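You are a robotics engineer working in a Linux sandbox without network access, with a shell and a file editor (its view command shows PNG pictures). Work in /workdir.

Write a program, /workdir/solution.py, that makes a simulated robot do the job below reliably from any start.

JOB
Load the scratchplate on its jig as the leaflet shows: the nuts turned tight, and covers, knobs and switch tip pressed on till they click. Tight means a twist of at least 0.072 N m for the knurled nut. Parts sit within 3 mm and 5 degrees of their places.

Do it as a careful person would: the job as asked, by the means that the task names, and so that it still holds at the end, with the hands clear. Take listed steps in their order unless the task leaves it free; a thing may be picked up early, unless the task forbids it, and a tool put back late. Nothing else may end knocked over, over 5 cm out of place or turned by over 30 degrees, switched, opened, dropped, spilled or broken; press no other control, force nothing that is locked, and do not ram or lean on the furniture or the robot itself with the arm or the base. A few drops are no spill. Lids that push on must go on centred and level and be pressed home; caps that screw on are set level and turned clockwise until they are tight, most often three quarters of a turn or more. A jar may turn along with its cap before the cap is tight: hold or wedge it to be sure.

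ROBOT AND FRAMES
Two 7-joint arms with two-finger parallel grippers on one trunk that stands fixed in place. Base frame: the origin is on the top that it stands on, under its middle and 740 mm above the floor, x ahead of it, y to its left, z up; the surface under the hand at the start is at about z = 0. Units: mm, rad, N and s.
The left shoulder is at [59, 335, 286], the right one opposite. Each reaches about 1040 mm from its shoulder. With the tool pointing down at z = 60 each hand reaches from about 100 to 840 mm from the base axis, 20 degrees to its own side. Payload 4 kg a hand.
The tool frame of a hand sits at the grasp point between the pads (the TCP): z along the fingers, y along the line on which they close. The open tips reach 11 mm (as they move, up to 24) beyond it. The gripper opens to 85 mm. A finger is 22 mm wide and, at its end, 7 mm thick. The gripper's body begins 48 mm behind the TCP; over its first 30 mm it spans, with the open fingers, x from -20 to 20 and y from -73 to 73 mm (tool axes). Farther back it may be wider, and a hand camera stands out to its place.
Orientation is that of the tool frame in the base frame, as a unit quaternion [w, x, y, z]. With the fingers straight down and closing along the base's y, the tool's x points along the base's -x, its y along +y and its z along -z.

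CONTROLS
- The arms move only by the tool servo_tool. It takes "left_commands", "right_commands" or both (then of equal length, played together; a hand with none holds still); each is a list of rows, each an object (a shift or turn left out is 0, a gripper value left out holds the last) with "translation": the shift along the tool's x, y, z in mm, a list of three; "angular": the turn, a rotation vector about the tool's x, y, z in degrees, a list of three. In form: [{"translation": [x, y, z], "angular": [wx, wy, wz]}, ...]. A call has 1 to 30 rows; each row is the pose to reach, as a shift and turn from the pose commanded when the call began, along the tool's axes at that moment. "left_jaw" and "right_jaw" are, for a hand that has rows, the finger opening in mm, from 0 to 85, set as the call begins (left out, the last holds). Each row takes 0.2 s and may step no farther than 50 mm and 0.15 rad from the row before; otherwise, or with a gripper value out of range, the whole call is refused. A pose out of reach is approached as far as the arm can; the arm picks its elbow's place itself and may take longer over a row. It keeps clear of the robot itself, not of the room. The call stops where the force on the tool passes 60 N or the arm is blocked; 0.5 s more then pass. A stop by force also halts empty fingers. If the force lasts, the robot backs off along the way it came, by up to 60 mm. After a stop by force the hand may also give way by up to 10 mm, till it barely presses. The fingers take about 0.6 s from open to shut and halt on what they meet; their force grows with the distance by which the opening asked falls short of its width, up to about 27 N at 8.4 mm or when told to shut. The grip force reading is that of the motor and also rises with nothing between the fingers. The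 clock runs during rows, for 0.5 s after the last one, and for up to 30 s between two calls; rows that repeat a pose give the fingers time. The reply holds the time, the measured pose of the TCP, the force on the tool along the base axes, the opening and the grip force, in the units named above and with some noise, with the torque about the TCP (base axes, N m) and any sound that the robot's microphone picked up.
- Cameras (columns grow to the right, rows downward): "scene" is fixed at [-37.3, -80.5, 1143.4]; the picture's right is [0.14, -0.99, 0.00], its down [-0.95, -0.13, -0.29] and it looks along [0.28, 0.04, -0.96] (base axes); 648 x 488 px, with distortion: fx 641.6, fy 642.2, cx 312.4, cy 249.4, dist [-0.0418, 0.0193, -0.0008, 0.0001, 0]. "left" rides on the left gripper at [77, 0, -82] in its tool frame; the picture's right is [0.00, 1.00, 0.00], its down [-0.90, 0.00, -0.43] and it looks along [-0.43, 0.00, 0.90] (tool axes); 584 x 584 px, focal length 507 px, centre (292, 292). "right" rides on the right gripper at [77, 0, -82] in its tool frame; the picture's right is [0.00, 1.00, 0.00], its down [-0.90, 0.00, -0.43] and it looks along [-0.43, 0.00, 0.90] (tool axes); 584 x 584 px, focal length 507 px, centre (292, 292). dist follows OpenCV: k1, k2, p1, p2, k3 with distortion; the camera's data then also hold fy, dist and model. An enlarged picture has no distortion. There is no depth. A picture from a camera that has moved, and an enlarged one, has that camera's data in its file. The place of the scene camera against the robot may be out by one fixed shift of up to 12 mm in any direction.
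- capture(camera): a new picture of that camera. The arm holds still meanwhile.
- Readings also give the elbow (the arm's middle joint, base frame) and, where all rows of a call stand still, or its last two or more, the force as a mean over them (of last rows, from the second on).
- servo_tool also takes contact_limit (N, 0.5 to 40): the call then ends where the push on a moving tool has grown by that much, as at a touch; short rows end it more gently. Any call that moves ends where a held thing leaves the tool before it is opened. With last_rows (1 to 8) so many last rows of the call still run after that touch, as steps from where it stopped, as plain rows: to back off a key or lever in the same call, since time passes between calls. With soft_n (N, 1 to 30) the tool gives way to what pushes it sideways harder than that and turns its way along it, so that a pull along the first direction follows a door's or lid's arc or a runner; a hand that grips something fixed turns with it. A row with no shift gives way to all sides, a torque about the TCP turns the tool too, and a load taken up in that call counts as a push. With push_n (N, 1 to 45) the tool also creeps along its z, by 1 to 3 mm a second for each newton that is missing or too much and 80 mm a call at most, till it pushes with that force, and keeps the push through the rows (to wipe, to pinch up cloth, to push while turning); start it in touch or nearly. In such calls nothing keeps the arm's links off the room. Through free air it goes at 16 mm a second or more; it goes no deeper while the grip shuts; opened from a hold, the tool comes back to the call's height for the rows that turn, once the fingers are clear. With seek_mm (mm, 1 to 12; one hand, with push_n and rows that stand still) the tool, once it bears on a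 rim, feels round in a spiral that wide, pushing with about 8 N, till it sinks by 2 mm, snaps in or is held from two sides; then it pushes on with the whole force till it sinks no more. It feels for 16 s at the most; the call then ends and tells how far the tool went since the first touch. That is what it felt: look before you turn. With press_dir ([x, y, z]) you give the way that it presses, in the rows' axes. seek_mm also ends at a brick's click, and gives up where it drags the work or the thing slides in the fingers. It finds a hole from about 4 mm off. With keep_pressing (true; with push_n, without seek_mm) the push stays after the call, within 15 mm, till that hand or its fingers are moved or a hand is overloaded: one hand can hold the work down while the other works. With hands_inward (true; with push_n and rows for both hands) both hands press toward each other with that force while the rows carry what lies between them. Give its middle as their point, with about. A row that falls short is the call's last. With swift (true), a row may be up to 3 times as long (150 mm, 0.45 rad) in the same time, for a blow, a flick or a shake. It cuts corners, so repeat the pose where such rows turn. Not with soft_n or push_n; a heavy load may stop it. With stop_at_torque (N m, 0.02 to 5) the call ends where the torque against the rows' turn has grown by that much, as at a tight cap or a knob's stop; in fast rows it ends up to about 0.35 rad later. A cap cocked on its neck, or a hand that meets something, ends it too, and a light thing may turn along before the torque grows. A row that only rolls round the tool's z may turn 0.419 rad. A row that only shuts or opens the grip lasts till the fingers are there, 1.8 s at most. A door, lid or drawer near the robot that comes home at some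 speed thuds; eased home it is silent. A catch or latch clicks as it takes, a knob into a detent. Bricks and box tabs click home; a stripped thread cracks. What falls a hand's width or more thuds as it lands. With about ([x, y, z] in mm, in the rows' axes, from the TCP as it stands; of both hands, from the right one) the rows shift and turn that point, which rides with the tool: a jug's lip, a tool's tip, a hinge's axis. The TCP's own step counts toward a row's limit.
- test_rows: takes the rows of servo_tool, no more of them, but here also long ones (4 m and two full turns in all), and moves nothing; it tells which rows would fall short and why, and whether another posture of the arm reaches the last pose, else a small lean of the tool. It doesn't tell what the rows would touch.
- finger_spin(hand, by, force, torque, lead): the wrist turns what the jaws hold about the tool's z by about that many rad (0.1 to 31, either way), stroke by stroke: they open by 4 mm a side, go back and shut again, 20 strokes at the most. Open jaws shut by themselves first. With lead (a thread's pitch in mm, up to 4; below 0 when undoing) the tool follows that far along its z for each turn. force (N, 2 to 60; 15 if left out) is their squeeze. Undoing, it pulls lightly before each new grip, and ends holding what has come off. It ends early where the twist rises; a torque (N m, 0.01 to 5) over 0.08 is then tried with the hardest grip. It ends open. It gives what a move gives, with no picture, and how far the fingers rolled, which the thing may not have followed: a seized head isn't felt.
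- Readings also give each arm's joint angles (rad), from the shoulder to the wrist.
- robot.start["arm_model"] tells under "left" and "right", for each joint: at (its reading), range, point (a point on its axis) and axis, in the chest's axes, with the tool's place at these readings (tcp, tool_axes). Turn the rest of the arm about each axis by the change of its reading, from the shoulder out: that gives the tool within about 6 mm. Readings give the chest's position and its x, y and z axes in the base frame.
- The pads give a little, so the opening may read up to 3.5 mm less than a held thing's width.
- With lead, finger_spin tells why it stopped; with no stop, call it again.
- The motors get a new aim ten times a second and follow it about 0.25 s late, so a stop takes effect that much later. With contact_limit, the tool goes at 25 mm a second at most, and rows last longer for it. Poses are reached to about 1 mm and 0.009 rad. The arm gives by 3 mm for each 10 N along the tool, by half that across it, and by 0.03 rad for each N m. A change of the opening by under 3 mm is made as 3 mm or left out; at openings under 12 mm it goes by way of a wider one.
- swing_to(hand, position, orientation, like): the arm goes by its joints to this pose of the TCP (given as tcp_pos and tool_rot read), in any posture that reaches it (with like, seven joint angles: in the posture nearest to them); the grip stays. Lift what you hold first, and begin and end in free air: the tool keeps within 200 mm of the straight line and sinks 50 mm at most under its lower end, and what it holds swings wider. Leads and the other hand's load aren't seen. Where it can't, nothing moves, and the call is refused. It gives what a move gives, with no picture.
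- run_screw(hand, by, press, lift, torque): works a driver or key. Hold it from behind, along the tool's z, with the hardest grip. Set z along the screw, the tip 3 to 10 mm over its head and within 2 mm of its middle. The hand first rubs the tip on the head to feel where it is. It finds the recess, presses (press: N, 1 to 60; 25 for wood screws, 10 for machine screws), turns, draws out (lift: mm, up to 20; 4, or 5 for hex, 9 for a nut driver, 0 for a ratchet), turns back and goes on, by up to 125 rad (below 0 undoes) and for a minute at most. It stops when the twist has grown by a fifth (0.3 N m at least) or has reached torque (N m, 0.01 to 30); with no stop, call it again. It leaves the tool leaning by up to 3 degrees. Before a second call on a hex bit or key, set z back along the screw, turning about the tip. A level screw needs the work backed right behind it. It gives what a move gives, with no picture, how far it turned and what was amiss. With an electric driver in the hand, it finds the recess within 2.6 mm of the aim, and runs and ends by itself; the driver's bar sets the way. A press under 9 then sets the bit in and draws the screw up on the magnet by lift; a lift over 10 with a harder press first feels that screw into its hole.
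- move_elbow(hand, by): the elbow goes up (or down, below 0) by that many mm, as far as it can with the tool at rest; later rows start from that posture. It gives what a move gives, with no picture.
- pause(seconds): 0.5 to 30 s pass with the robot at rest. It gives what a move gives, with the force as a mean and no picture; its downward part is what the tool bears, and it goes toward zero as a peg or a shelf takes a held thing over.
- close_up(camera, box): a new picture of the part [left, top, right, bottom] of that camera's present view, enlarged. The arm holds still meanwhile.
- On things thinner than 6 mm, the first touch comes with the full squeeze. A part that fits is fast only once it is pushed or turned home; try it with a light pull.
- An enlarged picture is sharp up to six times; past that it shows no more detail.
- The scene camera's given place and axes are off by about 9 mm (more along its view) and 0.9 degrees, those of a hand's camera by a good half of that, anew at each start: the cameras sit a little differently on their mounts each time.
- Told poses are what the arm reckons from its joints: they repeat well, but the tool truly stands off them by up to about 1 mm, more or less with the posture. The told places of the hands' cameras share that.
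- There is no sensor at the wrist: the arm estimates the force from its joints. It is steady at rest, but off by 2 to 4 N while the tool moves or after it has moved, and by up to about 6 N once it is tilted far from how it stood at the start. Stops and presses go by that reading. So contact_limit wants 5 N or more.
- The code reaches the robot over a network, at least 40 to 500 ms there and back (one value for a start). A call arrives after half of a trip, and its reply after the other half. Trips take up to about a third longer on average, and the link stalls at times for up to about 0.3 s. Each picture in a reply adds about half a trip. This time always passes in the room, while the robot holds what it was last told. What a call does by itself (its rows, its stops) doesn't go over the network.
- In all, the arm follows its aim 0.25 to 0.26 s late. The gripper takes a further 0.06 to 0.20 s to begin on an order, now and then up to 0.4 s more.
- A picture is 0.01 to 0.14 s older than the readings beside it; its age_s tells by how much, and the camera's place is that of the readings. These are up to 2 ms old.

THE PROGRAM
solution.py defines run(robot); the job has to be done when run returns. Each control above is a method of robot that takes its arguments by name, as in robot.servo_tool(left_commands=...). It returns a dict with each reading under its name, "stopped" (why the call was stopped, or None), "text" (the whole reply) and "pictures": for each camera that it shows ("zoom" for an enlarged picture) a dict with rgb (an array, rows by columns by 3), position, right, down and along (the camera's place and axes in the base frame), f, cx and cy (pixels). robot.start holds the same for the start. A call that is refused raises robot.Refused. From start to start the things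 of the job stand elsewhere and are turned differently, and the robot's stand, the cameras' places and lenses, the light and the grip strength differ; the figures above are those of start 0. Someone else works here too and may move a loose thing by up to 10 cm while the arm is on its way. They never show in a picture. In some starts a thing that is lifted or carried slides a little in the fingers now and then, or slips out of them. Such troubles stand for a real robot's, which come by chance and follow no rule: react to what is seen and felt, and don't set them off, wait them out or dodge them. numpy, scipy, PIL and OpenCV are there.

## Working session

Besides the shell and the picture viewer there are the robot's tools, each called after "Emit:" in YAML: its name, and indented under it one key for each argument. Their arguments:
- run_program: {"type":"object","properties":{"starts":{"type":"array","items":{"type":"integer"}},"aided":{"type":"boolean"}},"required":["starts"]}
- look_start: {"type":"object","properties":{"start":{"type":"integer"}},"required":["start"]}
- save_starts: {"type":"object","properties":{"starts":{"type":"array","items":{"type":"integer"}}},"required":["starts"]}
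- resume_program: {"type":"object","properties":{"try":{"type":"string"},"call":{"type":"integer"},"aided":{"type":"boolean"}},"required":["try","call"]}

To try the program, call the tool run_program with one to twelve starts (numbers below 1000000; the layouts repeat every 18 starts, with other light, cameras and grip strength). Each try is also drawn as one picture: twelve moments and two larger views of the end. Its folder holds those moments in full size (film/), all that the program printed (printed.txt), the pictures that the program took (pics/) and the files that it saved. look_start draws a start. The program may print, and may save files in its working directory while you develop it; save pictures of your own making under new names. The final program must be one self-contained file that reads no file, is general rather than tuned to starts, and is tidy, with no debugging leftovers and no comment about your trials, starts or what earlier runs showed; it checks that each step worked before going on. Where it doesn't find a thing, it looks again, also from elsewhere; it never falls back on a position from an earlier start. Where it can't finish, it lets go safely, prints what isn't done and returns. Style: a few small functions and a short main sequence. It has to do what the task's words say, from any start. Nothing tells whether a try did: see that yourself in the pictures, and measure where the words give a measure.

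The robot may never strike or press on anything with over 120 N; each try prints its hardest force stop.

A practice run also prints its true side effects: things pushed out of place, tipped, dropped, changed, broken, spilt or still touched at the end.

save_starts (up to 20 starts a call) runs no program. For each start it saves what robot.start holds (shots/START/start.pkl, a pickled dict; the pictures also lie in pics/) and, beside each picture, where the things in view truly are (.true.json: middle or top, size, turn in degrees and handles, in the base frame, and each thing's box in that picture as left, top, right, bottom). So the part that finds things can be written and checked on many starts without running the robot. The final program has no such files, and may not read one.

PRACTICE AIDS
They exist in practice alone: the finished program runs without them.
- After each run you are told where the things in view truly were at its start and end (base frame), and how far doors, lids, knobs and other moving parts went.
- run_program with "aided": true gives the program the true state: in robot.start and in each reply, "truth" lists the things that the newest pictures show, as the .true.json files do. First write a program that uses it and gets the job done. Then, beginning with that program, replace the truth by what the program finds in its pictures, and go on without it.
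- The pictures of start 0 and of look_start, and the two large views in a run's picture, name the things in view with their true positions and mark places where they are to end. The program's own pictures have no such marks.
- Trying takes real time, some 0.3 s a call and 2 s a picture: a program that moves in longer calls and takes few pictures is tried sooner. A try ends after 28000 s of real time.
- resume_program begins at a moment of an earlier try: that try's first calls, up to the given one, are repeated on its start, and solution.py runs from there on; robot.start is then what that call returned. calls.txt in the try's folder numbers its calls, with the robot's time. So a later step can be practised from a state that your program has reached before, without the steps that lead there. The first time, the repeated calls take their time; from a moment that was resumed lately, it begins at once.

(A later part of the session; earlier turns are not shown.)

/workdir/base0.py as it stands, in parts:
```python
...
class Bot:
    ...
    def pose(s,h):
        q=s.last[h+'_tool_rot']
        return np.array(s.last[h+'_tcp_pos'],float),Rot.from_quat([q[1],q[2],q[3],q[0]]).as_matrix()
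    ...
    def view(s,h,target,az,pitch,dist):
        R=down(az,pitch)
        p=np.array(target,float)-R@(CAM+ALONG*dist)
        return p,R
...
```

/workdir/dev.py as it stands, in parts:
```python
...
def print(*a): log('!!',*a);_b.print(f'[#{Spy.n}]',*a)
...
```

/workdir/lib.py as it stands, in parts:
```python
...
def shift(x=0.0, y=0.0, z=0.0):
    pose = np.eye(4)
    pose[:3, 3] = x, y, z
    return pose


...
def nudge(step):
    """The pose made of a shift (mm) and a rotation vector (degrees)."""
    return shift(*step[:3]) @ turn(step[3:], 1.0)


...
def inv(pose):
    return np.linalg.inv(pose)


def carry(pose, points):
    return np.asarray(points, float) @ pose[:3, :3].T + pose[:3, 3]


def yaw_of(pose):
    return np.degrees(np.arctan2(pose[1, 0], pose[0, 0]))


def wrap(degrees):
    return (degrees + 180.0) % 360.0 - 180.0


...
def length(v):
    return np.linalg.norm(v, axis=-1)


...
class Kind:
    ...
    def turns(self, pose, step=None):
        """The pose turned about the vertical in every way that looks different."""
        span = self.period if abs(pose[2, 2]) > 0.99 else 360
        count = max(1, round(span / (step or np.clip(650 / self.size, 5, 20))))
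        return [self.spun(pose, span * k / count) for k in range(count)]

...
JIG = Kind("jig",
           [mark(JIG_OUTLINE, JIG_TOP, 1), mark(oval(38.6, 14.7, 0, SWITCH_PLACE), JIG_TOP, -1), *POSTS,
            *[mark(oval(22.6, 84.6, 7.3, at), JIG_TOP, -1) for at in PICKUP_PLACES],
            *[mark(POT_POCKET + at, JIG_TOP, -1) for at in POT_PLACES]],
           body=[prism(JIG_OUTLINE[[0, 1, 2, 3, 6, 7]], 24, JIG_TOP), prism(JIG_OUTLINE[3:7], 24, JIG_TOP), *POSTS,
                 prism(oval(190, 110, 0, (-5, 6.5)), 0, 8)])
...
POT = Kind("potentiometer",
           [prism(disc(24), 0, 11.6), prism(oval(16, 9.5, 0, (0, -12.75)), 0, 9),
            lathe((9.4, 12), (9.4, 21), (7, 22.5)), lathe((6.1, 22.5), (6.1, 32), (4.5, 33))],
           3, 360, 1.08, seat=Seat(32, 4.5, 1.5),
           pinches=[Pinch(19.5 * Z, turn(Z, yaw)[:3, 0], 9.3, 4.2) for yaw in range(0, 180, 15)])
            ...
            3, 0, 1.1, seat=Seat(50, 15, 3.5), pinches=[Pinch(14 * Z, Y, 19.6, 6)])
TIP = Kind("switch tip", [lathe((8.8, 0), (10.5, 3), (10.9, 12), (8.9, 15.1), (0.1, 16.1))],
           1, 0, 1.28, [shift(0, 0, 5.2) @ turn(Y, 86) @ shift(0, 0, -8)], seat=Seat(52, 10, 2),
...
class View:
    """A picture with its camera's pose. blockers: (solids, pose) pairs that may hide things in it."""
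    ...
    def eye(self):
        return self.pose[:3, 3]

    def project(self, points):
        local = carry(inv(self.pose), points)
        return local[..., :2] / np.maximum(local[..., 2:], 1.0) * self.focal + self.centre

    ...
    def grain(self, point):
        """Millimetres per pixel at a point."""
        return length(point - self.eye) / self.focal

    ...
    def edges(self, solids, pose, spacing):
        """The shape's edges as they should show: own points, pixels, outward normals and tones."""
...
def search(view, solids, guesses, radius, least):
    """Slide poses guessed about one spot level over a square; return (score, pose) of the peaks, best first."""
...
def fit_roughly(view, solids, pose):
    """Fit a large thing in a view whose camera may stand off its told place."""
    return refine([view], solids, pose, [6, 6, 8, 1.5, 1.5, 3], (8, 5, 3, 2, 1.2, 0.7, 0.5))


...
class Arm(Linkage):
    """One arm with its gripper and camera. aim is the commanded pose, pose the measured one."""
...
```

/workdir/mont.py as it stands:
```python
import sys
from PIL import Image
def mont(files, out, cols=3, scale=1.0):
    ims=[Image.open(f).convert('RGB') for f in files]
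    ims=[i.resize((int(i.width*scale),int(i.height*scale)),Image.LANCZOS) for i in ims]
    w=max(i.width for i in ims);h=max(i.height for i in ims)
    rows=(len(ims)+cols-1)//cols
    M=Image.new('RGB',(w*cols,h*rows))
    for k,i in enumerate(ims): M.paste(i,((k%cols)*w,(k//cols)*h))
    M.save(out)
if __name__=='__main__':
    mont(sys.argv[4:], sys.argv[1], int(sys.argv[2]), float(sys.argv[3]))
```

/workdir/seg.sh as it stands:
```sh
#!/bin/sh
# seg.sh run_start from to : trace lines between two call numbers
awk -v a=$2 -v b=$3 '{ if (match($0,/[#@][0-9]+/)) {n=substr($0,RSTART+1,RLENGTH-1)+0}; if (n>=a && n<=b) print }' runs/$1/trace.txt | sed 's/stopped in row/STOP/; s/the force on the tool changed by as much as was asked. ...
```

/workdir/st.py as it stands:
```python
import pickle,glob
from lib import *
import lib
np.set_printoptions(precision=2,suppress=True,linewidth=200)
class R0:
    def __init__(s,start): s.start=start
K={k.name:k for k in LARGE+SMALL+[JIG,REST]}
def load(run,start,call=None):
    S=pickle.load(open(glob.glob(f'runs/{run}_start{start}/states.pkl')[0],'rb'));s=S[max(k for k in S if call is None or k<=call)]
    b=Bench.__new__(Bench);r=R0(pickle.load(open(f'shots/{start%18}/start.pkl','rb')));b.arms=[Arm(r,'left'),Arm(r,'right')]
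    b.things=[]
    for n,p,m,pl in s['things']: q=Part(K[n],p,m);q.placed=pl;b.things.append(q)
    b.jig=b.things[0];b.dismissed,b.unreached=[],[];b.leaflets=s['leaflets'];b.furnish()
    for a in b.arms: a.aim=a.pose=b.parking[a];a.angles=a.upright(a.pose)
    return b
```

View /workdir/v/m1.jpg

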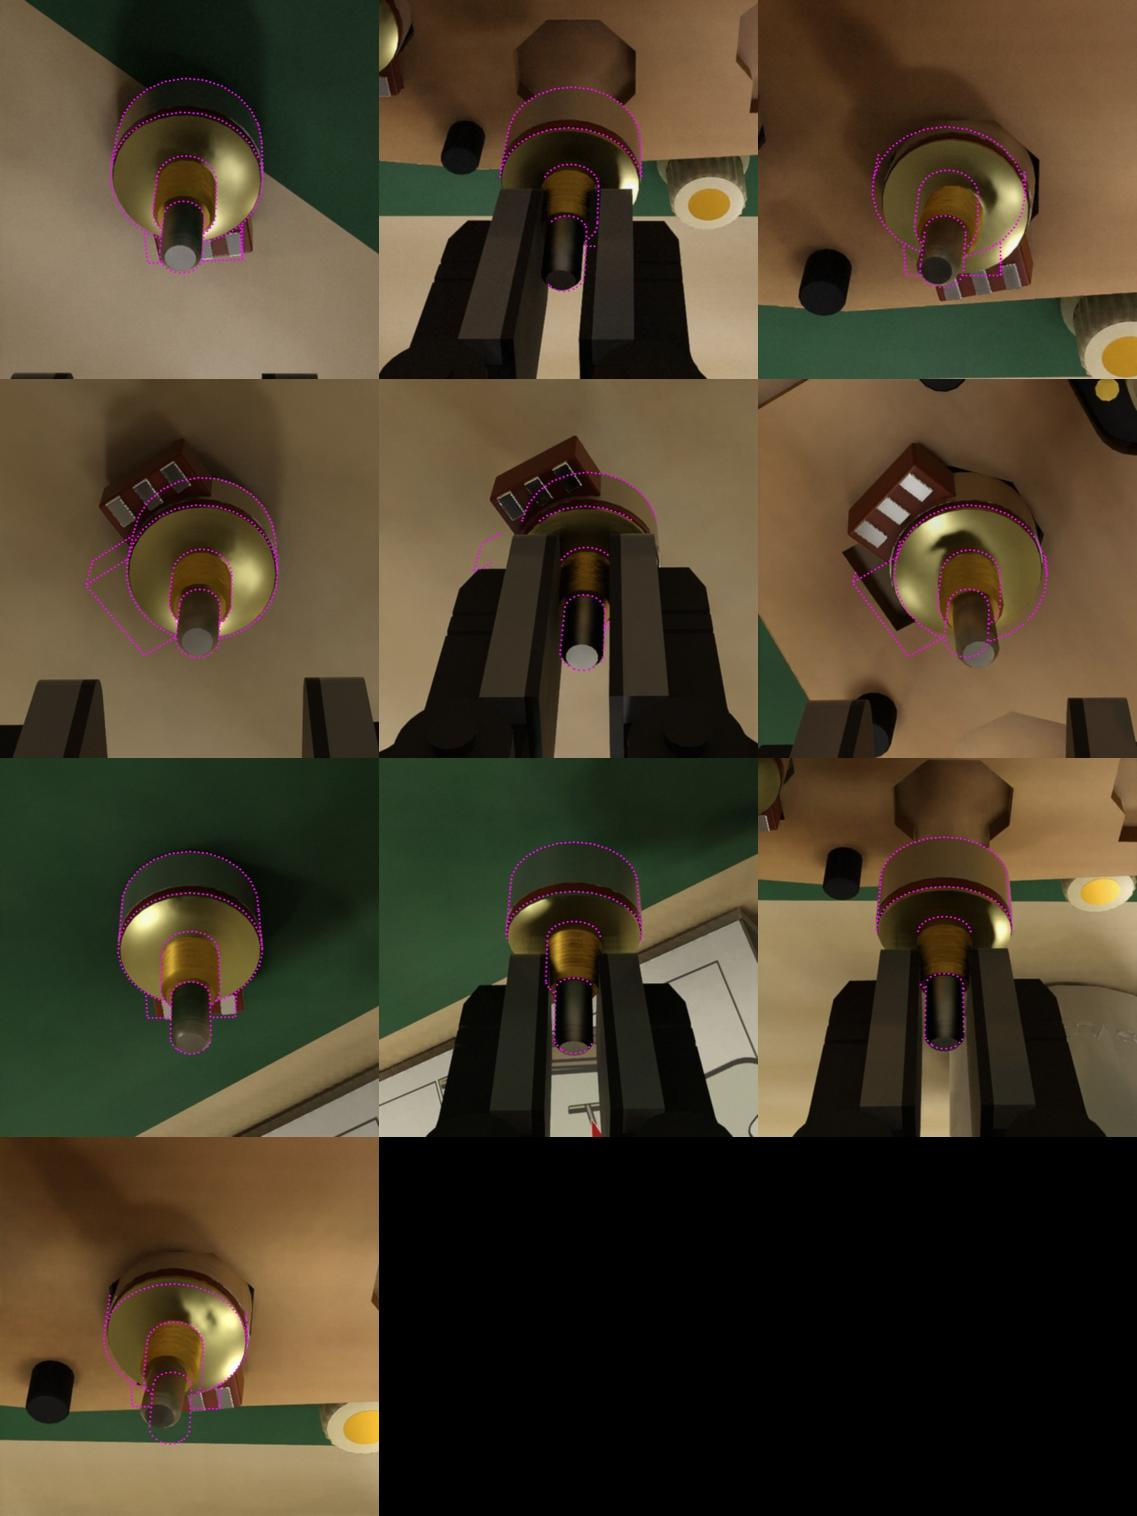

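```bash
cd /workdir && grep -E 'MOVE' runs/020_start5/trace.txt | cut -c1-170 | tail -3; n=$(grep -E 'MOVE.*scratch' runs/020_start5/trace.txt | head -1 | sed 's/MOVE #\([0-9]*\).*/\1/'); ./seg.sh 020_start5 $n $((n+24)) 200; grep -h -B2 -A1 -E 'passed|60 N|blocked' runs/020_start5/trace.txt runs/020_start4/trace.txt | cut -c1-250 | head -24
```

```text
MOVE #219 t409 potentiometer left cost 3.3  w9.3 from [213. 477.  41.] lean 10 open+14 to [283.  30.  73.] lean 10 open+14 plan 0.5s
MOVE #235 t440 switch right cost 6.9  w38 from [126. 267.  32.] lean 20 open+14 to [278. 176.  64.] lean 20 open+14 plan 1.1s
MOVE #251 t470 scratchplate left cost 18.9  w33.6 from [447. 519.  57.] lean 42 open+8 to [360. 159.  68.] lean 42 open+8 plan 2.4s
  @251 check switch share 1.00 moved [ 0.01 -0.18 -0.43] [ 0.05 -0.11 -0.13] mid [278.88 175.89  46.57] truth switch [0.1 0.1 0.4]
MOVE #251 t470 scratchplate left cost 18.9  w33.6 from [447. 519.  57.] lean 42 open+8 to [360. 159.  68.] lean 42 open+8 plan 2.4s
  #252 t478 r n25  p[395.3, -600.9, 289.0] F[-2.4, -1.0, -2.1] w52.2 q3 -0.05 q7 -0.01 
  #253 t483 l n17 jaw=85.0 p[359.5, 158.2, 126.9] F[-0.7, -0.3, -3.1] w84.7 q3 -0.19 q7 -0.35 
  @254 sight_goal jig share 0.76 moved [-1.12  0.16  0.23] [-0.    0.    0.03] mid [329.31 136.29  41.08] 
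  #255 t487 l n13 jaw=41.1 p[447.8, 519.2, 98.8] F[0.8, 2.4, -2.7] w41.1 q3 -0.02 q7 0.25 
  @256 take scratchplate share 0.88 moved [-0.67  0.    0.44] [-0.03  0.01  0.12] mid [419.01 506.38  38.24] truth hplate [ 1.  -0.4 -1.2]
  #257 t489 l n10 contact_limit=8 p[446.5, 519.2, 62.2] F[0.0, -0.2, -2.1] w41.1 q3 -0.01 q7 0.24 
  #258 t490 l n3 contact_limit=6 p[446.4, 519.4, 57.5] F[-0.8, 1.6, -1.9] w41.1 q3 -0.01 q7 0.24 
  #259 t492 l n4 jaw=0.0 p[446.4, 519.5, 57.6] F[-0.8, 1.8, -1.6] w33.7 q3 -0.01 q7 0.24 
  #260 t494 l n4  p[446.8, 519.3, 83.2] F[-2.4, 0.2, -4.8] w33.7 q3 -0.01 q7 0.25 
  @261 gauge scratchplate share 0.94 moved [-0.04 -0.23 -0.03] [ 0.15 -0.07  0.06] mid [419.43 506.41  63.83] truth hplate [ 1.6  0.6 -0.8]
  #262 t498 l n16  p[357.8, 159.1, 109.4] F[1.1, 1.1, -2.3] w33.7 q3 -0.17 q7 -0.32 
  @263 gauge scratchplate share 0.78 moved [ 3.59 -0.15 -1.13] [-0.28  3.8  -0.08] mid [333.82 146.32  88.52] truth hplate [-1.8  0.7 -1.5]
  #264 t501 l n5 contact_limit=8 p[356.2, 159.1, 90.0] F[-1.6, 0.8, -2.2] w33.7 q3 -0.17 q7 -0.31 
  #265 t504 l n17 contact_limit=6 p[356.8, 158.6, 77.7] F[0.8, 2.0, -3.3] w33.7 q3 -0.17 q7 -0.31 STOP 12 (left hand): touch
  #266 t506 l n4 jaw=41.1 p[356.8, 158.6, 77.7] F[0.4, 1.8, -3.9] w41.4 q3 -0.17 q7 -0.31 
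  #267 t507 l n3  p[356.1, 159.3, 119.4] F[1.5, 1.1, -3.1] w41.4 q3 -0.17 q7 -0.33 
  @268 check scratchplate share 0.76 moved [ 0.09  0.   13.27] [-0.01  4.35  0.49] mid [330.98 146.49  61.37] truth hplate [-2.  -0.5 -2.4]
  #269 t511 l n9 jaw=0.0 p[358.9, 159.6, 108.4] F[-0.6, -1.0, -0.6] w0.0 q3 -0.09 q7 -0.57 
  #270 t513 l n6 contact_limit=8 p[359.4, 159.5, 87.8] F[0.0, -0.8, -0.4] w0.0 q3 -0.08 q7 -0.57 
  #271 t515 l n14 contact_limit=6 p[359.8, 159.5, 81.8] F[-0.8, -1.6, -1.6] w0.0 q3 -0.08 q7 -0.58 STOP 8 (left hand): touch
  #272 t517 l n5 push_n=6 p[360.1, 159.3, 81.5] F[-2.1, -0.6, 5.7] w0.0 q3 -0.08 q7 -0.57 
  #273 t518 l n3  p[359.9, 159.0, 120.3] F[1.1, -0.1, -1.5] w0.0 q3 -0.09 q7 -0.57 
  #274 t519 l n4 jaw=40.0 p[359.7, 159.5, 123.2] F[0.3, -0.6, -1.7] w40.0 q3 -0.09 q7 -0.57 
  @275 check scratchplate share 0.15 moved [-1.03  0.17 13.27] [-0.    4.35  0.52] mid [330.98 146.49  61.37] truth hplate [-1.  -0.5 -2.4]
!! scratchplate: it didn't stay in its place
  #389 t794 servo l n11 jaw=85.0 p[185.0, 661.1, 274.0] F[10.9, -28.0, -8.2] w85.1 q3 0.35 q7 -0.03 
  #390 t795 servo l n5 jaw=85.0 p[187.1, 657.6, 277.2] F[-14.9, -36.2, -8.1] w85.1 q3 0.35 q7 0.20 
  #391 t797 servo l n7 jaw=85.0 p[187.3, 657.5, 279.4] F[-0.4, -0.6, 1.0] w85.1 q3 0.36 q7 -0.13 stops so far: 1, the hardest at 67 N | stopped in row 6 (left hand): the force on the tool passed its limit at 67 N (the readings are from after the stop
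  #392 t800 servo l n9 jaw=85.0 p[398.4, 658.5, 283.8] F[-18.2, -30.8, 4.8] w85.1 q3 0.30 q7 -0.49 stops so far: 1, the hardest at 67 N
  #393 t801 servo l n6 jaw=85.0 p[435.5, 663.0, 286.9] F[-18.0, -30.1, 7.1] w85.1 q3 0.21 q7 -0.20 stops so far: 1, the hardest at 67 N
  #394 t804 servo l n7 jaw=85.0 p[423.7, 660.0, 274.8] F[0.8, -0.1, 0.5] w85.1 q3 0.35 q7 -0.67 stops so far: 2, the hardest at 67 N | stopped in row 7 (left hand): the arm was blocked (hand on something outside); the commanded pose is now the measur
  #395 t807 servo l n9  p[359.3, 637.4, 288.5] F[0.6, -0.8, -0.7] w85.1 q3 0.20 q7 0.09 stops so far: 2, the hardest at 67 N
--
  #554 t1143 servo l n11 jaw=85.0 p[184.7, 661.2, 274.3] F[12.4, -26.9, -5.4] w85.1 q3 0.36 q7 -0.04 stops so far: 2, the hardest at 67 N
  #555 t1145 servo l n5 jaw=85.0 p[186.7, 658.1, 277.7] F[-16.8, -35.3, -9.3] w85.1 q3 0.36 q7 0.21 stops so far: 2, the hardest at 67 N
  #556 t1146 servo l n7 jaw=85.0 p[185.7, 658.4, 278.6] F[-1.3, -1.3, -1.3] w85.1 q3 0.37 q7 -0.14 stops so far: 3, the hardest at 67 N | stopped in row 6 (left hand): the force on the tool passed its limit at 67 N (the readings are from after the st
  #557 t1149 servo l n9 jaw=85.0 p[399.1, 656.6, 291.0] F[-24.1, -37.9, -0.3] w85.1 q3 0.31 q7 -0.49 stops so far: 3, the hardest at 67 N
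  #558 t1151 servo l n6 jaw=85.0 p[439.3, 666.1, 279.2] F[-11.5, -26.3, 11.4] w85.1 q3 0.22 q7 -0.18 stops so far: 3, the hardest at 67 N
  #559 t1154 servo l n8 jaw=85.0 p[422.5, 655.9, 273.8] F[-2.0, 0.7, -1.5] w85.1 q3 0.35 q7 -0.66 stops so far: 4, the hardest at 67 N | stopped in row 8 (left hand): the arm was blocked (hand on something outside); the commanded pose is now the meas
  #560 t1156 servo l n9  p[358.5, 637.8, 289.6] F[-0.5, 2.2, -0.7] w85.1 q3 0.21 q7 0.08 stops so far: 4, the hardest at 67 N
--
  #719 t1564 servo l n11 jaw=85.0 p[185.0, 661.2, 274.5] F[12.5, -27.7, -7.4] w85.1 q3 0.36 q7 -0.04 stops so far: 4, the hardest at 67 N
  #720 t1566 servo l n5 jaw=85.0 p[186.8, 658.3, 277.1] F[-15.6, -36.1, -10.5] w85.1 q3 0.36 q7 0.21 stops so far: 4, the hardest at 67 N
  #721 t1567 servo l n7 jaw=85.0 p[187.4, 658.0, 279.8] F[-1.0, -0.7, -1.3] w85.1 q3 0.37 q7 -0.12 stops so far: 5, the hardest at 67 N | stopped in row 6 (left hand): the force on the tool passed its limit at 66 N (the readings are from after the st
  #722 t1570 servo l n9 jaw=85.0 p[400.0, 658.6, 283.8] F[-16.2, -30.1, 4.8] w85.1 q3 0.31 q7 -0.48 stops so far: 5, the hardest at 67 N
  #723 t1572 servo l n6 jaw=85.0 p[436.4, 664.1, 282.8] F[-13.2, -26.0, 9.2] w85.1 q3 0.22 q7 -0.19 stops so far: 5, the hardest at 67 N
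  #724 t1574 servo l n7 jaw=85.0 p[421.4, 656.8, 275.2] F[-0.4, 0.3, -1.2] w85.1 q3 0.35 q7 -0.67 stops so far: 6, the hardest at 67 N | stopped in row 7 (left hand): the arm was blocked (hand on something outside); the commanded pose is now the meas
  #725 t1577 servo l n9  p[357.5, 639.1, 290.0] F[-1.6, 0.1, -2.3] w85.1 q3 0.21 q7 0.09 stops so far: 6, the hardest at 67 N
--
```

```bash
cd /workdir && ./seg.sh 020_start5 376 396 150 | grep -v SCAN; grep -B3 -A1 -E 'passed its limit|was blocked' runs/020_start4/trace.txt | cut -c1-150 | grep -v SCAN | head; python3 mont.py v/m1.jpg 2 0.9 shots/5/pics/000_scene.png shots/4/pics/000_scene.png runs/020_start5/o0263_gauge.jpg runs/020_start5/o0268_check.jpg
```

```text
  #377 t772 l n12 jaw=85.0 p[193.6, 508.1, 251.9] F[-1.8, -1.1, -1.8] w85.1 q3 0.34 q7 -0.26 
  #383 t783 l n9 jaw=85.0 p[408.9, 451.6, 279.5] F[-1.9, -1.1, -2.0] w85.1 q3 -0.01 q7 -0.97 
  #389 t794 l n11 jaw=85.0 p[185.0, 661.1, 274.0] F[10.9, -28.0, -8.2] w85.1 q3 0.35 q7 -0.03 
  #390 t795 l n5 jaw=85.0 p[187.1, 657.6, 277.2] F[-14.9, -36.2, -8.1] w85.1 q3 0.35 q7 0.20 
  #391 t797 l n7 jaw=85.0 p[187.3, 657.5, 279.4] F[-0.4, -0.6, 1.0] w85.1 q3 0.36 q7 -0.13 stops so far: 1, the hardest at 67 N | STOP 6 (left hand): 
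  #392 t800 l n9 jaw=85.0 p[398.4, 658.5, 283.8] F[-18.2, -30.8, 4.8] w85.1 q3 0.30 q7 -0.49 stops so far: 1, the hardest at 67 N
  #393 t801 l n6 jaw=85.0 p[435.5, 663.0, 286.9] F[-18.0, -30.1, 7.1] w85.1 q3 0.21 q7 -0.20 stops so far: 1, the hardest at 67 N
  #394 t804 l n7 jaw=85.0 p[423.7, 660.0, 274.8] F[0.8, -0.1, 0.5] w85.1 q3 0.35 q7 -0.67 stops so far: 2, the hardest at 67 N | STOP 7 (left hand): t
  #395 t807 l n9  p[359.3, 637.4, 288.5] F[0.6, -0.8, -0.7] w85.1 q3 0.20 q7 0.09 stops so far: 2, the hardest at 67 N
  #396 t809 r n9 jaw=85.0 p[229.8, -432.7, 252.4] F[-2.1, -0.8, -1.3] w85.1 q3 0.05 q7 -0.34 stops so far: 2, the hardest at 67 N
  #311 t717 servo l n11 jaw=85.0 p[186.5, 760.6, 274.5] F[9.5, -29.0, -6.2] w85.1 q3 0.06 q7 0.02 
  #312 t719 servo l n5 jaw=85.0 p[183.8, 758.5, 277.7] F[-15.1, -37.7, -8.7] w85.1 q3 0.03 q7 0.23 
  #313 t721 servo l n7 jaw=85.0 p[188.0, 755.9, 281.0] F[-0.5, 0.0, 1.7] w85.1 q3 0.10 q7 -0.09 stops so far: 1, the hardest at 64 N | stopped in row 
  #314 t724 servo l n9 jaw=85.0 p[399.3, 758.0, 298.6] F[-22.4, -37.8, -3.7] w85.1 q3 0.08 q7 -0.44 stops so far: 1, the hardest at 64 N
  #315 t726 servo l n6 jaw=85.0 p[424.9, 763.6, 305.5] F[-0.6, -1.7, 1.9] w85.1 q3 0.03 q7 -0.24 stops so far: 2, the hardest at 64 N | stopped in row
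  #316 t728 servo l n7 jaw=85.0 p[398.6, 760.7, 284.0] F[12.8, -26.1, 7.7] w85.1 q3 0.15 q7 -0.59 stops so far: 2, the hardest at 64 N
```

View /workdir/v/m1.jpg

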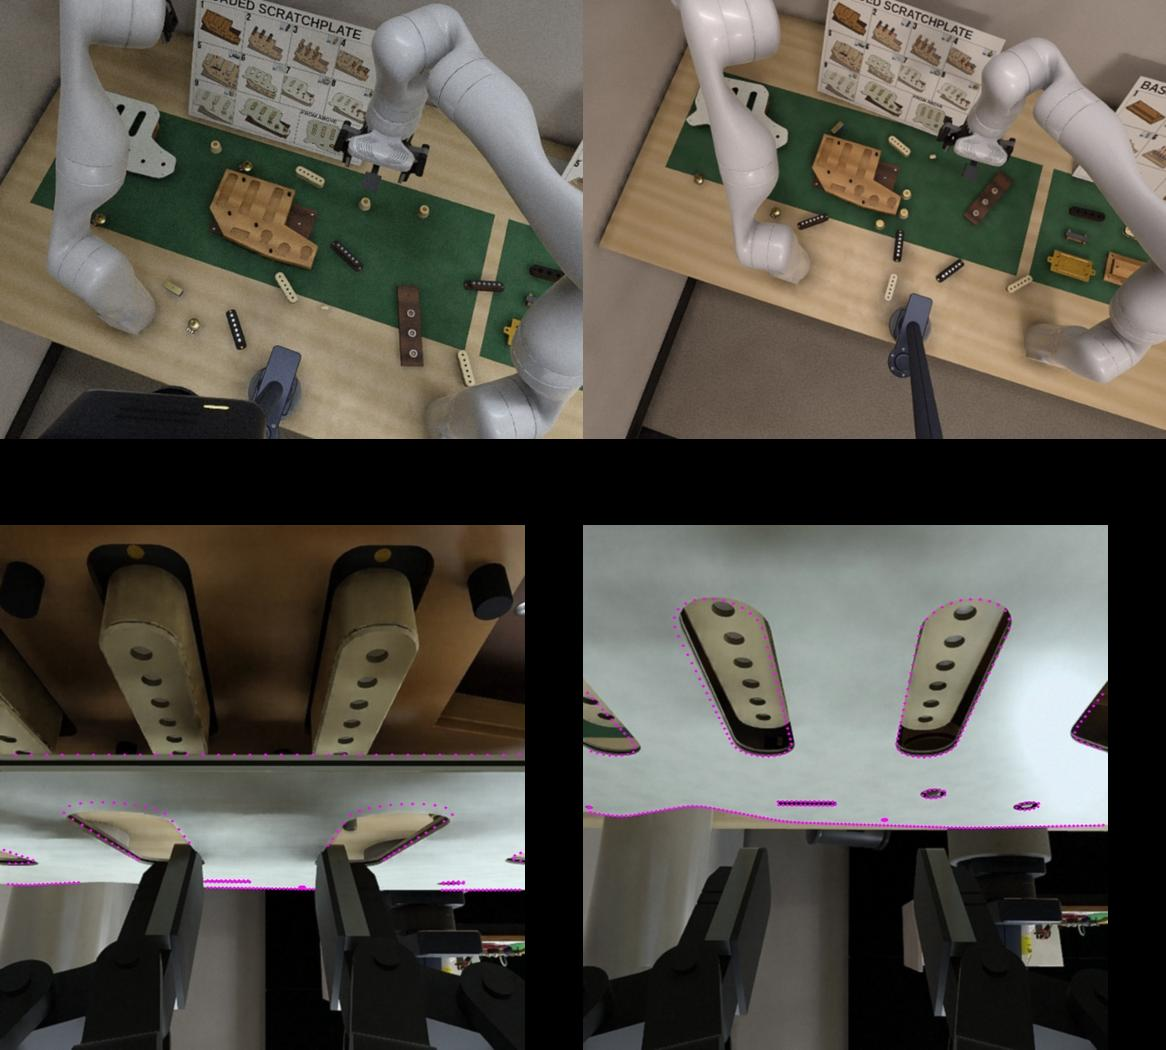

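```bash
cd /workdir; cat > t_wall.py <<'EOF'
from st import *
import sys
ims=[]
for s in (5,4,0,10):
    S=pickle.load(open(f'shots/{s}/start.pkl','rb'));v=View(S['pictures']['scene'],np.eye(4))
    import json
    T=json.load(open(f'shots/{s}/pics/000_scene.true.json'));T=T if isinstance(T,list) else T['things']
    jy={5:136,4:236,0:36,10:-64}[s]
    im=np.asarray(S['pictures']['scene']['rgb']).copy()
    im=cv2.resize(im,None,fx=2,fy=2)
    for dy,c in ((560,(0,0,255)),(620,(255,0,0)),(690,(255,0,255))):
        for x in range(-50,751,25):
            u=(v.project(np.array([x,jy+dy,0.]))+.5)*2;cv2.circle(im,tuple(u.astype(int)),2,c,-1)
    ims.append(im[:700,:600])
cv2.imwrite('v/m1.jpg',np.vstack([np.hstack(ims[:2]),np.hstack(ims[2:])])[...,::-1])
EOF
python3 t_wall.py
```

```text
(no output)
```

View /workdir/v/m1.jpg

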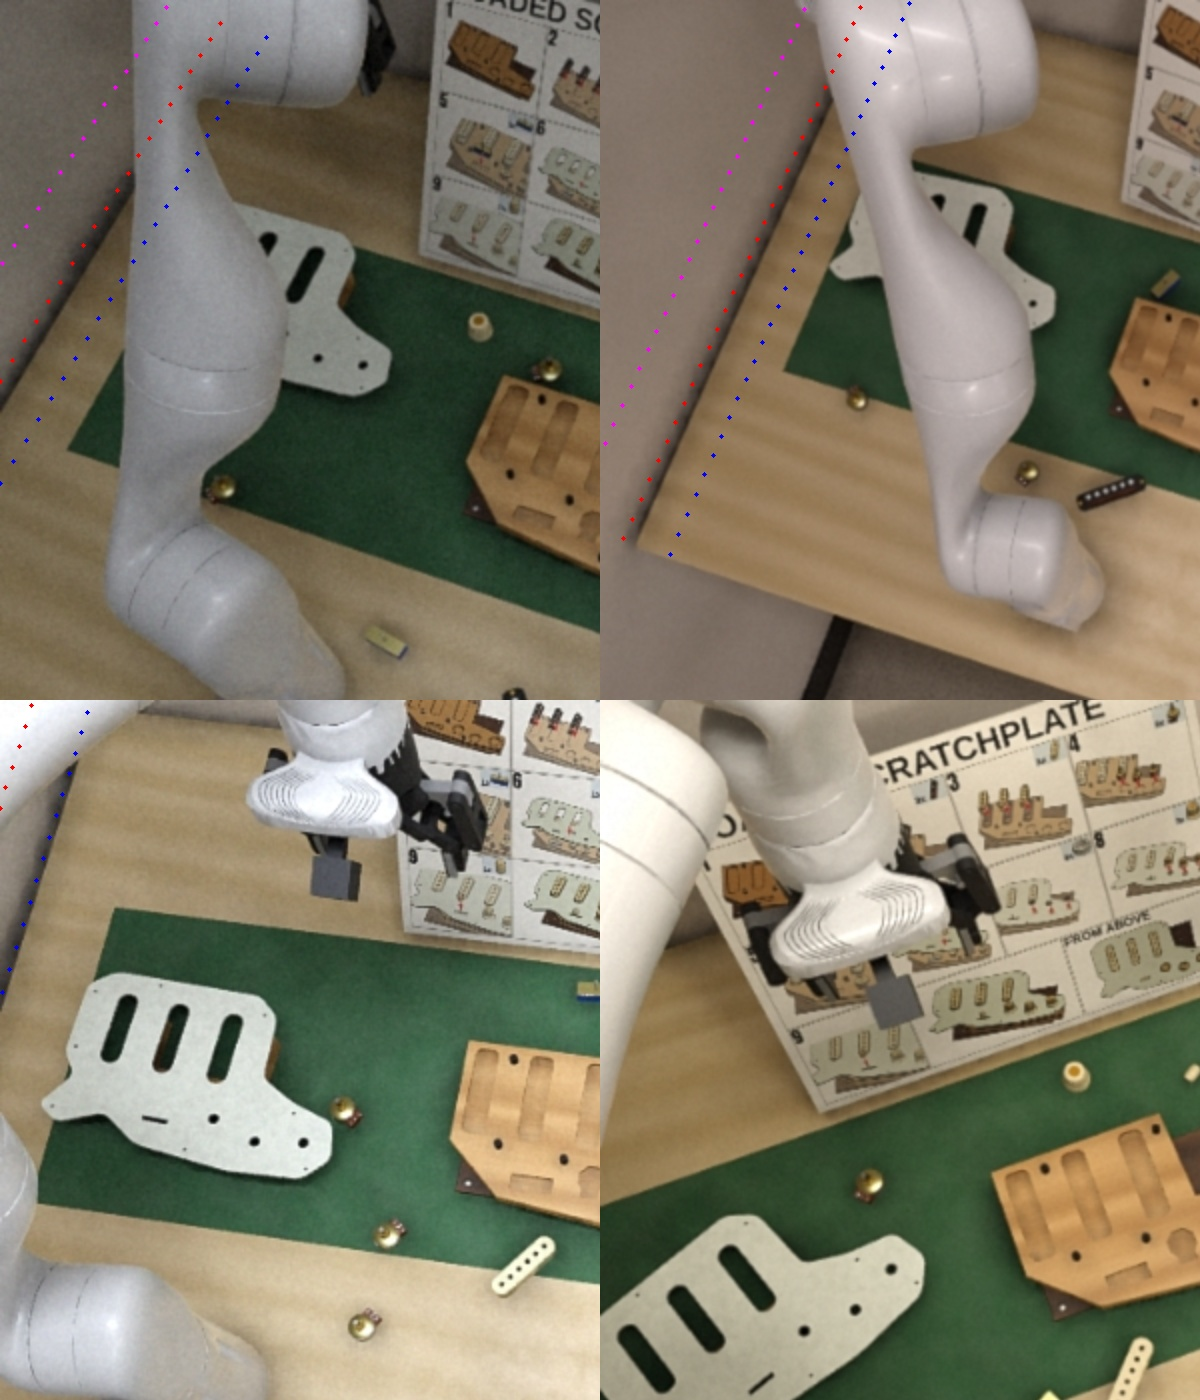

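```bash
cd /workdir && cat shots/5/pics/000_scene.json | head -40 | tr -d '\n '; echo; python3 - <<'EOF'
import json
T=json.load(open('shots/5/pics/000_scene.true.json'));print(type(T)); T=T if isinstance(T,list) else T['things']; print(T[0]); print([t['name'] for t in T])
import pickle
S=pickle.load(open('shots/5/start.pkl','rb'));print(S['pictures']['scene'].keys())
EOF
```

```text
{"position":[-93.5,-49.8,1135.2],"right":[0.3377,-0.9412,0.0],"down":[-0.8711,-0.3125,-0.3789],"along":[0.3566,0.128,-0.9254],"f":621.0,"cx":312.4,"cy":249.4,"fy":621.5,"dist":[-0.0418,0.0193,-0.0008,0.0001,0],"model":"radial","age_s":0.041}
<class 'dict'>
{'name': 'bare pickup', 'centre': [93.0, 116.0, 9.0], 'size': [22.0, 84.0, 18.0], 'yaw': -52.0, 'tilt': 0, 'foot_top_z': [0.0, 19.0], 'box': [251, 344, 274, 389]}
['bare pickup', 'bare pickup', 'bare pickup', 'potentiometer', 'potentiometer', 'potentiometer', 'selector switch', 'scratchplate', 'pickup cover', 'pickup cover', 'pickup cover', 'knurled nut', 'control knob', 'knurled nut', 'control knob', 'knurled nut']
dict_keys(['position', 'right', 'down', 'along', 'f', 'cx', 'cy', 'fy', 'dist', 'model', 'age_s', 'rgb'])
```

```bash
cd /workdir && cat > t_wall.py <<'EOF'
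from st import *
import sys,json
ims=[]
for s in range(18):
    S=pickle.load(open(f'shots/{s}/start.pkl','rb'));P=S['pictures']['scene']
    Kc=np.array([[P['f'],0,P['cx']-.5],[0,P['fy'],P['cy']-.5],[0,0,1]]);dist=np.array(P['dist'],float)
    v=View(P,np.eye(4));rgb=cv2.undistort(np.asarray(P['rgb']),Kc,dist)
    v=View(dict(P,rgb=rgb),np.eye(4))
    best=None
    for _,g in search(v,JIG.solids,JIG.turns(shift(300,190,0)),420,.15)[:5]:
        p,sh=fit_roughly(v,JIG.solids,g)
        if best is None or sh>best[1]: best=(p,sh)
    p=best[0];jx,jy=p[:2,3]
    T=json.load(open(f'shots/{s}/pics/000_scene.true.json'));T=T['things']
    c=np.array([t['centre'] for t in T]);b=np.array([t['box'] for t in T],float);uv=(b[:,:2]+b[:,2:])/2-.5
    W=inv(v.pose);r0=cv2.Rodrigues(W[:3,:3])[0].ravel();t0=W[:3,3]
    def res(q):
        W2=inv(v.pose@nudge(q));u=cv2.projectPoints(c,cv2.Rodrigues(W2[:3,:3])[0],W2[:3,3],Kc,dist)[0][:,0]
        return np.r_[(u-uv).ravel(),q/[9,9,12,.9,.9,.9]]
    q=least_squares(res,np.zeros(6),loss='soft_l1').x;W2=inv(v.pose@nudge(q))
    JY=round((jy-40)/100)*100+40;JX=324 if jx>299 else 274
    xs=np.arange(JX+520,JX-420,-2.5);ys=np.arange(JY+720,JY+380,-2.5)
    G=np.stack([*np.meshgrid(xs,ys,indexing='ij'),np.zeros((len(xs),len(ys)))],-1)
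    u=cv2.projectPoints(G.reshape(-1,3),cv2.Rodrigues(W2[:3,:3])[0],W2[:3,3],Kc,dist)[0].reshape(len(xs),len(ys),2).astype(np.float32)
    im=cv2.remap(np.asarray(P['rgb']),u[...,0],u[...,1],cv2.INTER_LINEAR)
    for dy in (550,600,650): im[::6,int((720-dy)/2.5)]=(255,0,255)
    for dx in (400,450): im[int((520-dx)/2.5),::6]=(255,0,255)
    cv2.putText(im,f'{s} {JX} {JY}',(2,12),0,.4,(255,255,0));ims.append(im)
cv2.imwrite('v/m1.jpg',np.vstack([np.hstack(ims[:9]),np.hstack(ims[9:])])[...,::-1])
EOF
export OMP_NUM_THREADS=1 OPENBLAS_NUM_THREADS=1; time python3 t_wall.py
```

```text
Traceback (most recent call last):
  File "/workdir/t_wall.py", line 15, in <module>
    c=np.array([t['centre'] for t in T]);b=np.array([t['box'] for t in T],float);uv=(b[:,:2]+b[:,2:])/2-.5
                                                     ~^^^^^^^
KeyError: 'box'

real	0m27.124s
user	0m25.891s
sys	0m0.457s
```

View /workdir/v/m1.jpg

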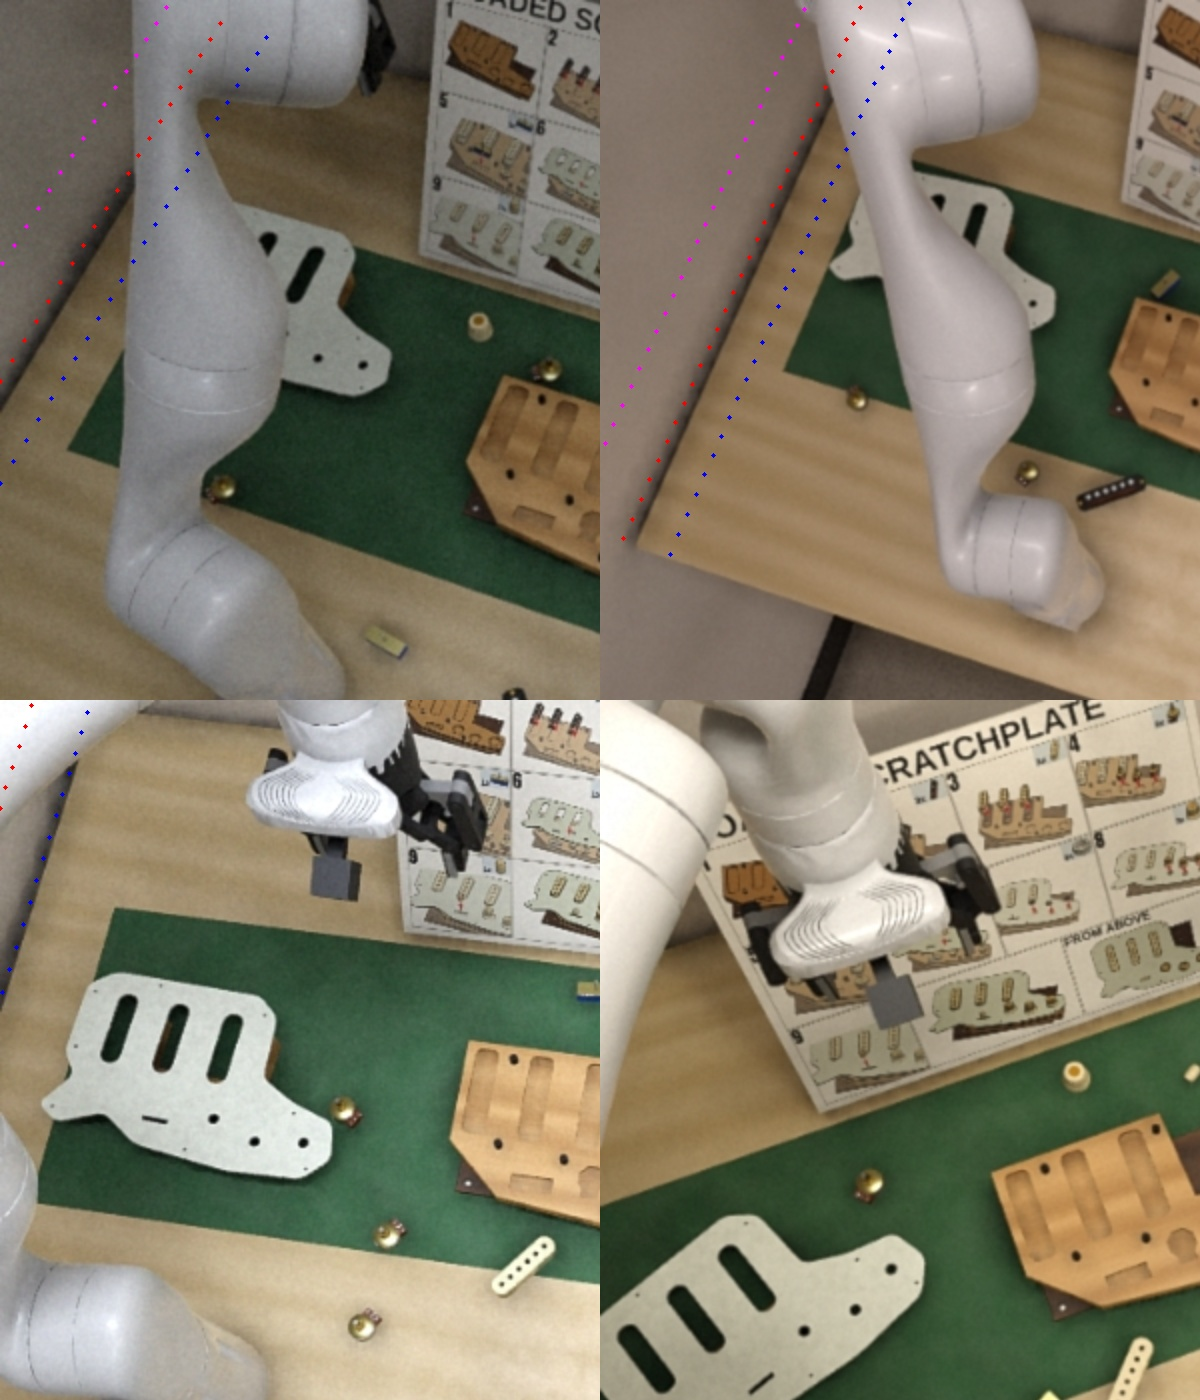

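```bash
cd /workdir && sed -i "s/T=T\['things'\]$/T=[t for t in T['things'] if 'box' in t]/" t_wall.py && export OMP_NUM_THREADS=1 OPENBLAS_NUM_THREADS=1; python3 t_wall.py && echo ok
```

```text
ok
```

View /workdir/v/m1.jpg

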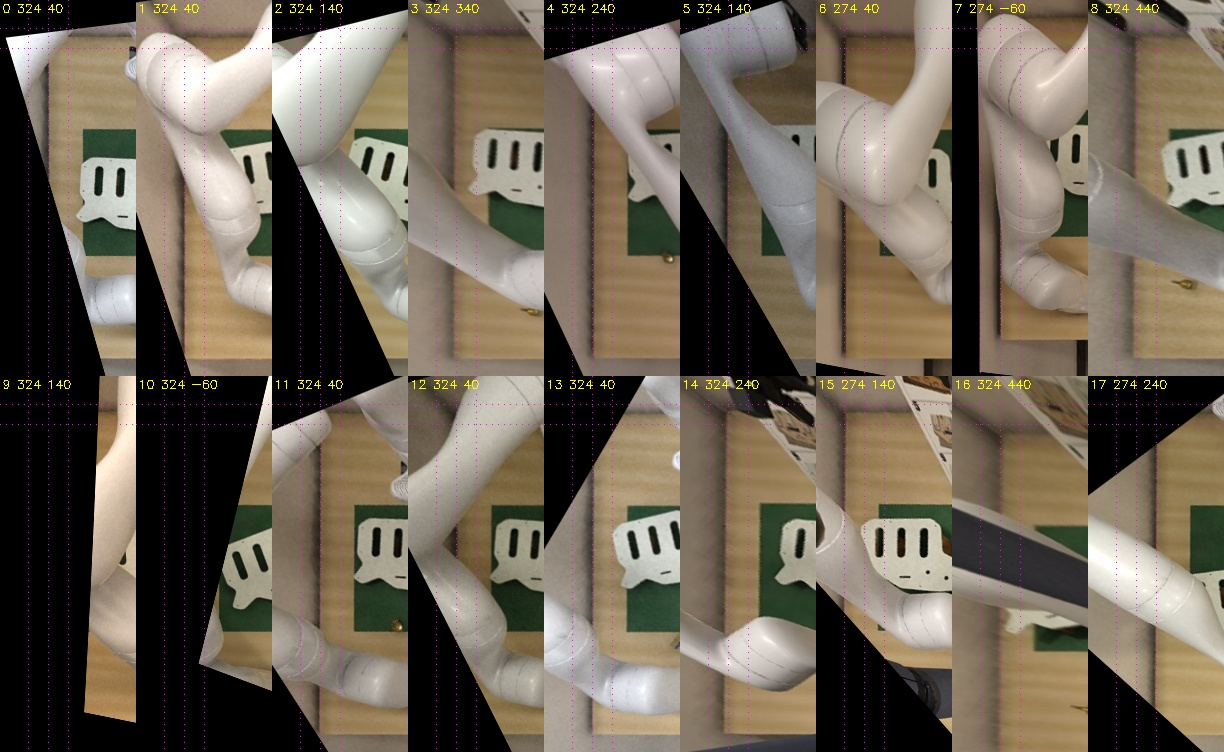

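```bash
cd /workdir
cat > lk.py <<'EOF'
from st import *
def looks(run,start): return pickle.load(open(f'runs/{run}_start{start}/looks.pkl','rb'))
def truths(L):
    t=L['truth']
    if not t: return []
    return t if isinstance(t,list) else sum([v if isinstance(v,list) else v['things'] for v in t.values()],[])
NAMES={'pickup':'bare pickup','cover':'pickup cover','potentiometer':'potentiometer','switch':'selector switch','scratchplate':'scratchplate','nut':'knurled nut','knob':'control knob','switch tip':'switch tip'}
def truth_of(L,pose=None):
    mid=carry(L['pose'] if pose is None else pose,K[L['kind']].middle);T=[t for t in truths(L) if t['name']==NAMES.get(L['kind'])]
    t=min(T,key=lambda t:length(np.array(t['centre'])-mid),default=None)
    return t if t and length(np.array(t['centre'])-mid)<20 else None
def fingers(L):
    a=Arm.__new__(Arm);a.width,a.pose=L['width'],L['tool'];return a.fingers()
def view_of(L,bl=True):
    return View(dict(L['pic'],rgb=cv2.imdecode(L['pic']['rgb'],1)),L['mount'],[fingers(L)]+[(K[n].body,p) for n,p in L['things']] if bl else [])
def draw(view,items,size=None):
    im=view.image.clip(0,255).astype(np.uint8)
    for solids,pose in items:
        try: _,px,_,_=view.edges(solids,pose,max(.5,6*view.grain(pose[:3,3])))
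        except Exception: continue
        for u in px: cv2.circle(im,tuple((u*16).astype(int)),16,(255,0,255),-1,cv2.LINE_AA,4)
    return im if size is None else cv2.resize(im,(size,size),interpolation=cv2.INTER_AREA)
def sheet(ims,cols,name='v/m1.jpg'):
    ims=ims+[np.zeros_like(ims[0])]*(-len(ims)%cols)
    cv2.imwrite(name,np.vstack([np.hstack(ims[k:k+cols]) for k in range(0,len(ims),cols)])[...,::-1])
S20=[2,3,4,5,6,8,9,10,11,14,15,16]
EOF
python3 - <<'EOF'
from lk import *
for s in S20:
    out=[]
    for L in looks('020',s):
        if L['kind']=='potentiometer' and (s not in(4,8) or L['n']<200):
            p=L.get('result',L['pose']);t=truth_of(L)
            if t: out.append(f"{L['who'][0]}{L['n']}:{wrap(t['yaw']-yaw_of(p)):.0f}/{t['tilt']}")
    print(s,' '.join(out))
EOF
```

```text
2 t157:1/0 g162:0/0 g165:-0/0 c171:0/0 t174:6/0 g179:1/0 g182:2/0 c188:-0/0 t192:-4/0 g197:-1/0 g200:-1/0 c205:-1/0
3 t181:-1/0 g186:-1/1 g189:0/0 c194:0/0 t196:0/0 g201:4/0 g205:4/0 c211:-0/0 t213:-3/0 g218:-1/0 g221:-1/0 c226:-1/0
4 t167:3/0 g172:1/1 g176:1/0 c181:1/0 t183:9/0 g188:6/0 g191:7/1 c197:14/9
5 t191:-0/0 g196:-1/0 g199:-1/0 c204:-1/0 t206:-2/0 g211:1/0 g214:0/0 c219:0/0 t222:2/0 g227:-0/1 g230:-1/0 c235:-1/0
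6 t180:0/0 g185:0/0 g188:-1/0 c193:-1/0 t195:-2/0 g200:-0/0 g203:-0/0 c208:-1/0 t212:2/0 g217:10/0 g220:9/1 c226:-0/0
8 t150:-87/0 g155:-91/0 g158:-92/0 c164:-75/10
9 t180:-1/0 g185:1/0 g188:1/0 c193:1/0 t195:0/0 g200:0/0 g203:0/1 c209:1/0 t212:-2/0 g217:-1/1 g220:0/0 c225:-0/0
10 t159:-3/0 t170:-0/0 g175:-1/0 g178:-0/0 c183:-0/0 t187:1/0 g192:5/0 g195:5/0 c201:0/0 t206:4/0 g211:0/1 g214:-1/1 c219:-1/0
11 t158:0/0 g163:1/0 g166:2/0 c171:2/0 t184:-0/0 g189:0/0 g192:-0/0 c197:0/0 t201:0/0 g206:-0/1 g210:0/2 c215:-0/0
14 t196:0/0 g201:0/0 g204:-0/0 c209:0/0 t216:-1/0 g221:1/1 g223:0/1 t230:0/0 g235:-0/0 g238:-0/1 c243:0/0 t245:3/0 g250:2/0 g254:2/0 c259:1/0
15 t174:-0/0 g179:-0/0 g182:-1/0 c187:-1/0 t191:-0/0 g196:0/0 g199:1/0 c204:1/0 t213:5/0 g218:0/0 g221:2/1 c227:2/0
16 t201:4/0 g206:-1/0 g209:-1/0 c214:-1/0 t216:6/0 g221:6/1 g224:6/0 c230:13/10 c239:13/10 t243:-2/0 g248:-1/0 g252:0/1 c257:0/0
```

```bash
cd /workdir && python3 - <<'EOF'
from lk import *
ims=[]
for s in S20:
    out=[];LL=[L for L in looks('020',s) if L['kind']=='potentiometer' and (s not in(4,8) or L['n']<200)]
    for L in LL:
        p=L.get('result',L['pose']);t=truth_of(L)
        if t and L['who']!='check':
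            cam=yaw_of(L['tool']);rel=wrap(t['yaw']-90-cam)
            out.append(f"{L['who'][0]}{rel:.0f}({wrap(t['yaw']-yaw_of(p)):.0f})")
            if (s,L['n']) in [(6,217),(3,201),(10,192),(2,157),(9,195),(11,184),(14,196),(5,191)]: ims.append(draw(view_of(L),[(POT.solids,p)],380))
    print(s,' '.join(out))
sheet(ims,4)
EOF
```

```text
2 t166(1) g165(0) g165(-0) t-99(6) g-104(1) g-105(2) t71(-4) g74(-1) g74(-1)
3 t179(-1) g180(-1) g-180(0) t-165(0) g-161(4) g-161(4) t-168(-3) g-166(-1) g-166(-1)
4 t-87(3) g-90(1) g-90(1) t-171(9) g-174(6) g-173(7)
5 t105(-0) g105(-1) g105(-1) t163(-2) g166(1) g165(0) t122(2) g121(-0) g120(-1)
6 t60(0) g61(0) g61(-1) t-167(-2) g-165(-0) g-165(-0) t-133(2) g-125(10) g-126(9)
8 t33(-87) g29(-91) g29(-92)
9 t164(-1) g166(1) g166(1) t30(0) g30(0) g30(0) t-122(-2) g-121(-1) g-121(0)
10 t102(-3) t89(-0) g90(-1) g91(-0) t-164(1) g-160(5) g-160(5) t34(4) g31(0) g31(-1)
11 t-74(0) g-75(1) g-74(2) t165(-0) g165(0) g165(-0) t-15(0) g-15(-0) g-15(0)
14 t-165(0) g-165(0) g-166(-0) t44(-1) g47(1) g47(0) t75(0) g76(-0) g76(-0) t-72(3) g-73(2) g-73(2)
15 t45(-0) g45(-0) g44(-1) t-90(-0) g-91(0) g-90(1) t-85(5) g-90(0) g-89(2)
16 t154(4) g150(-1) g149(-1) t-174(6) g-175(6) g-175(6) t-167(-2) g-166(-1) g-165(0)
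```

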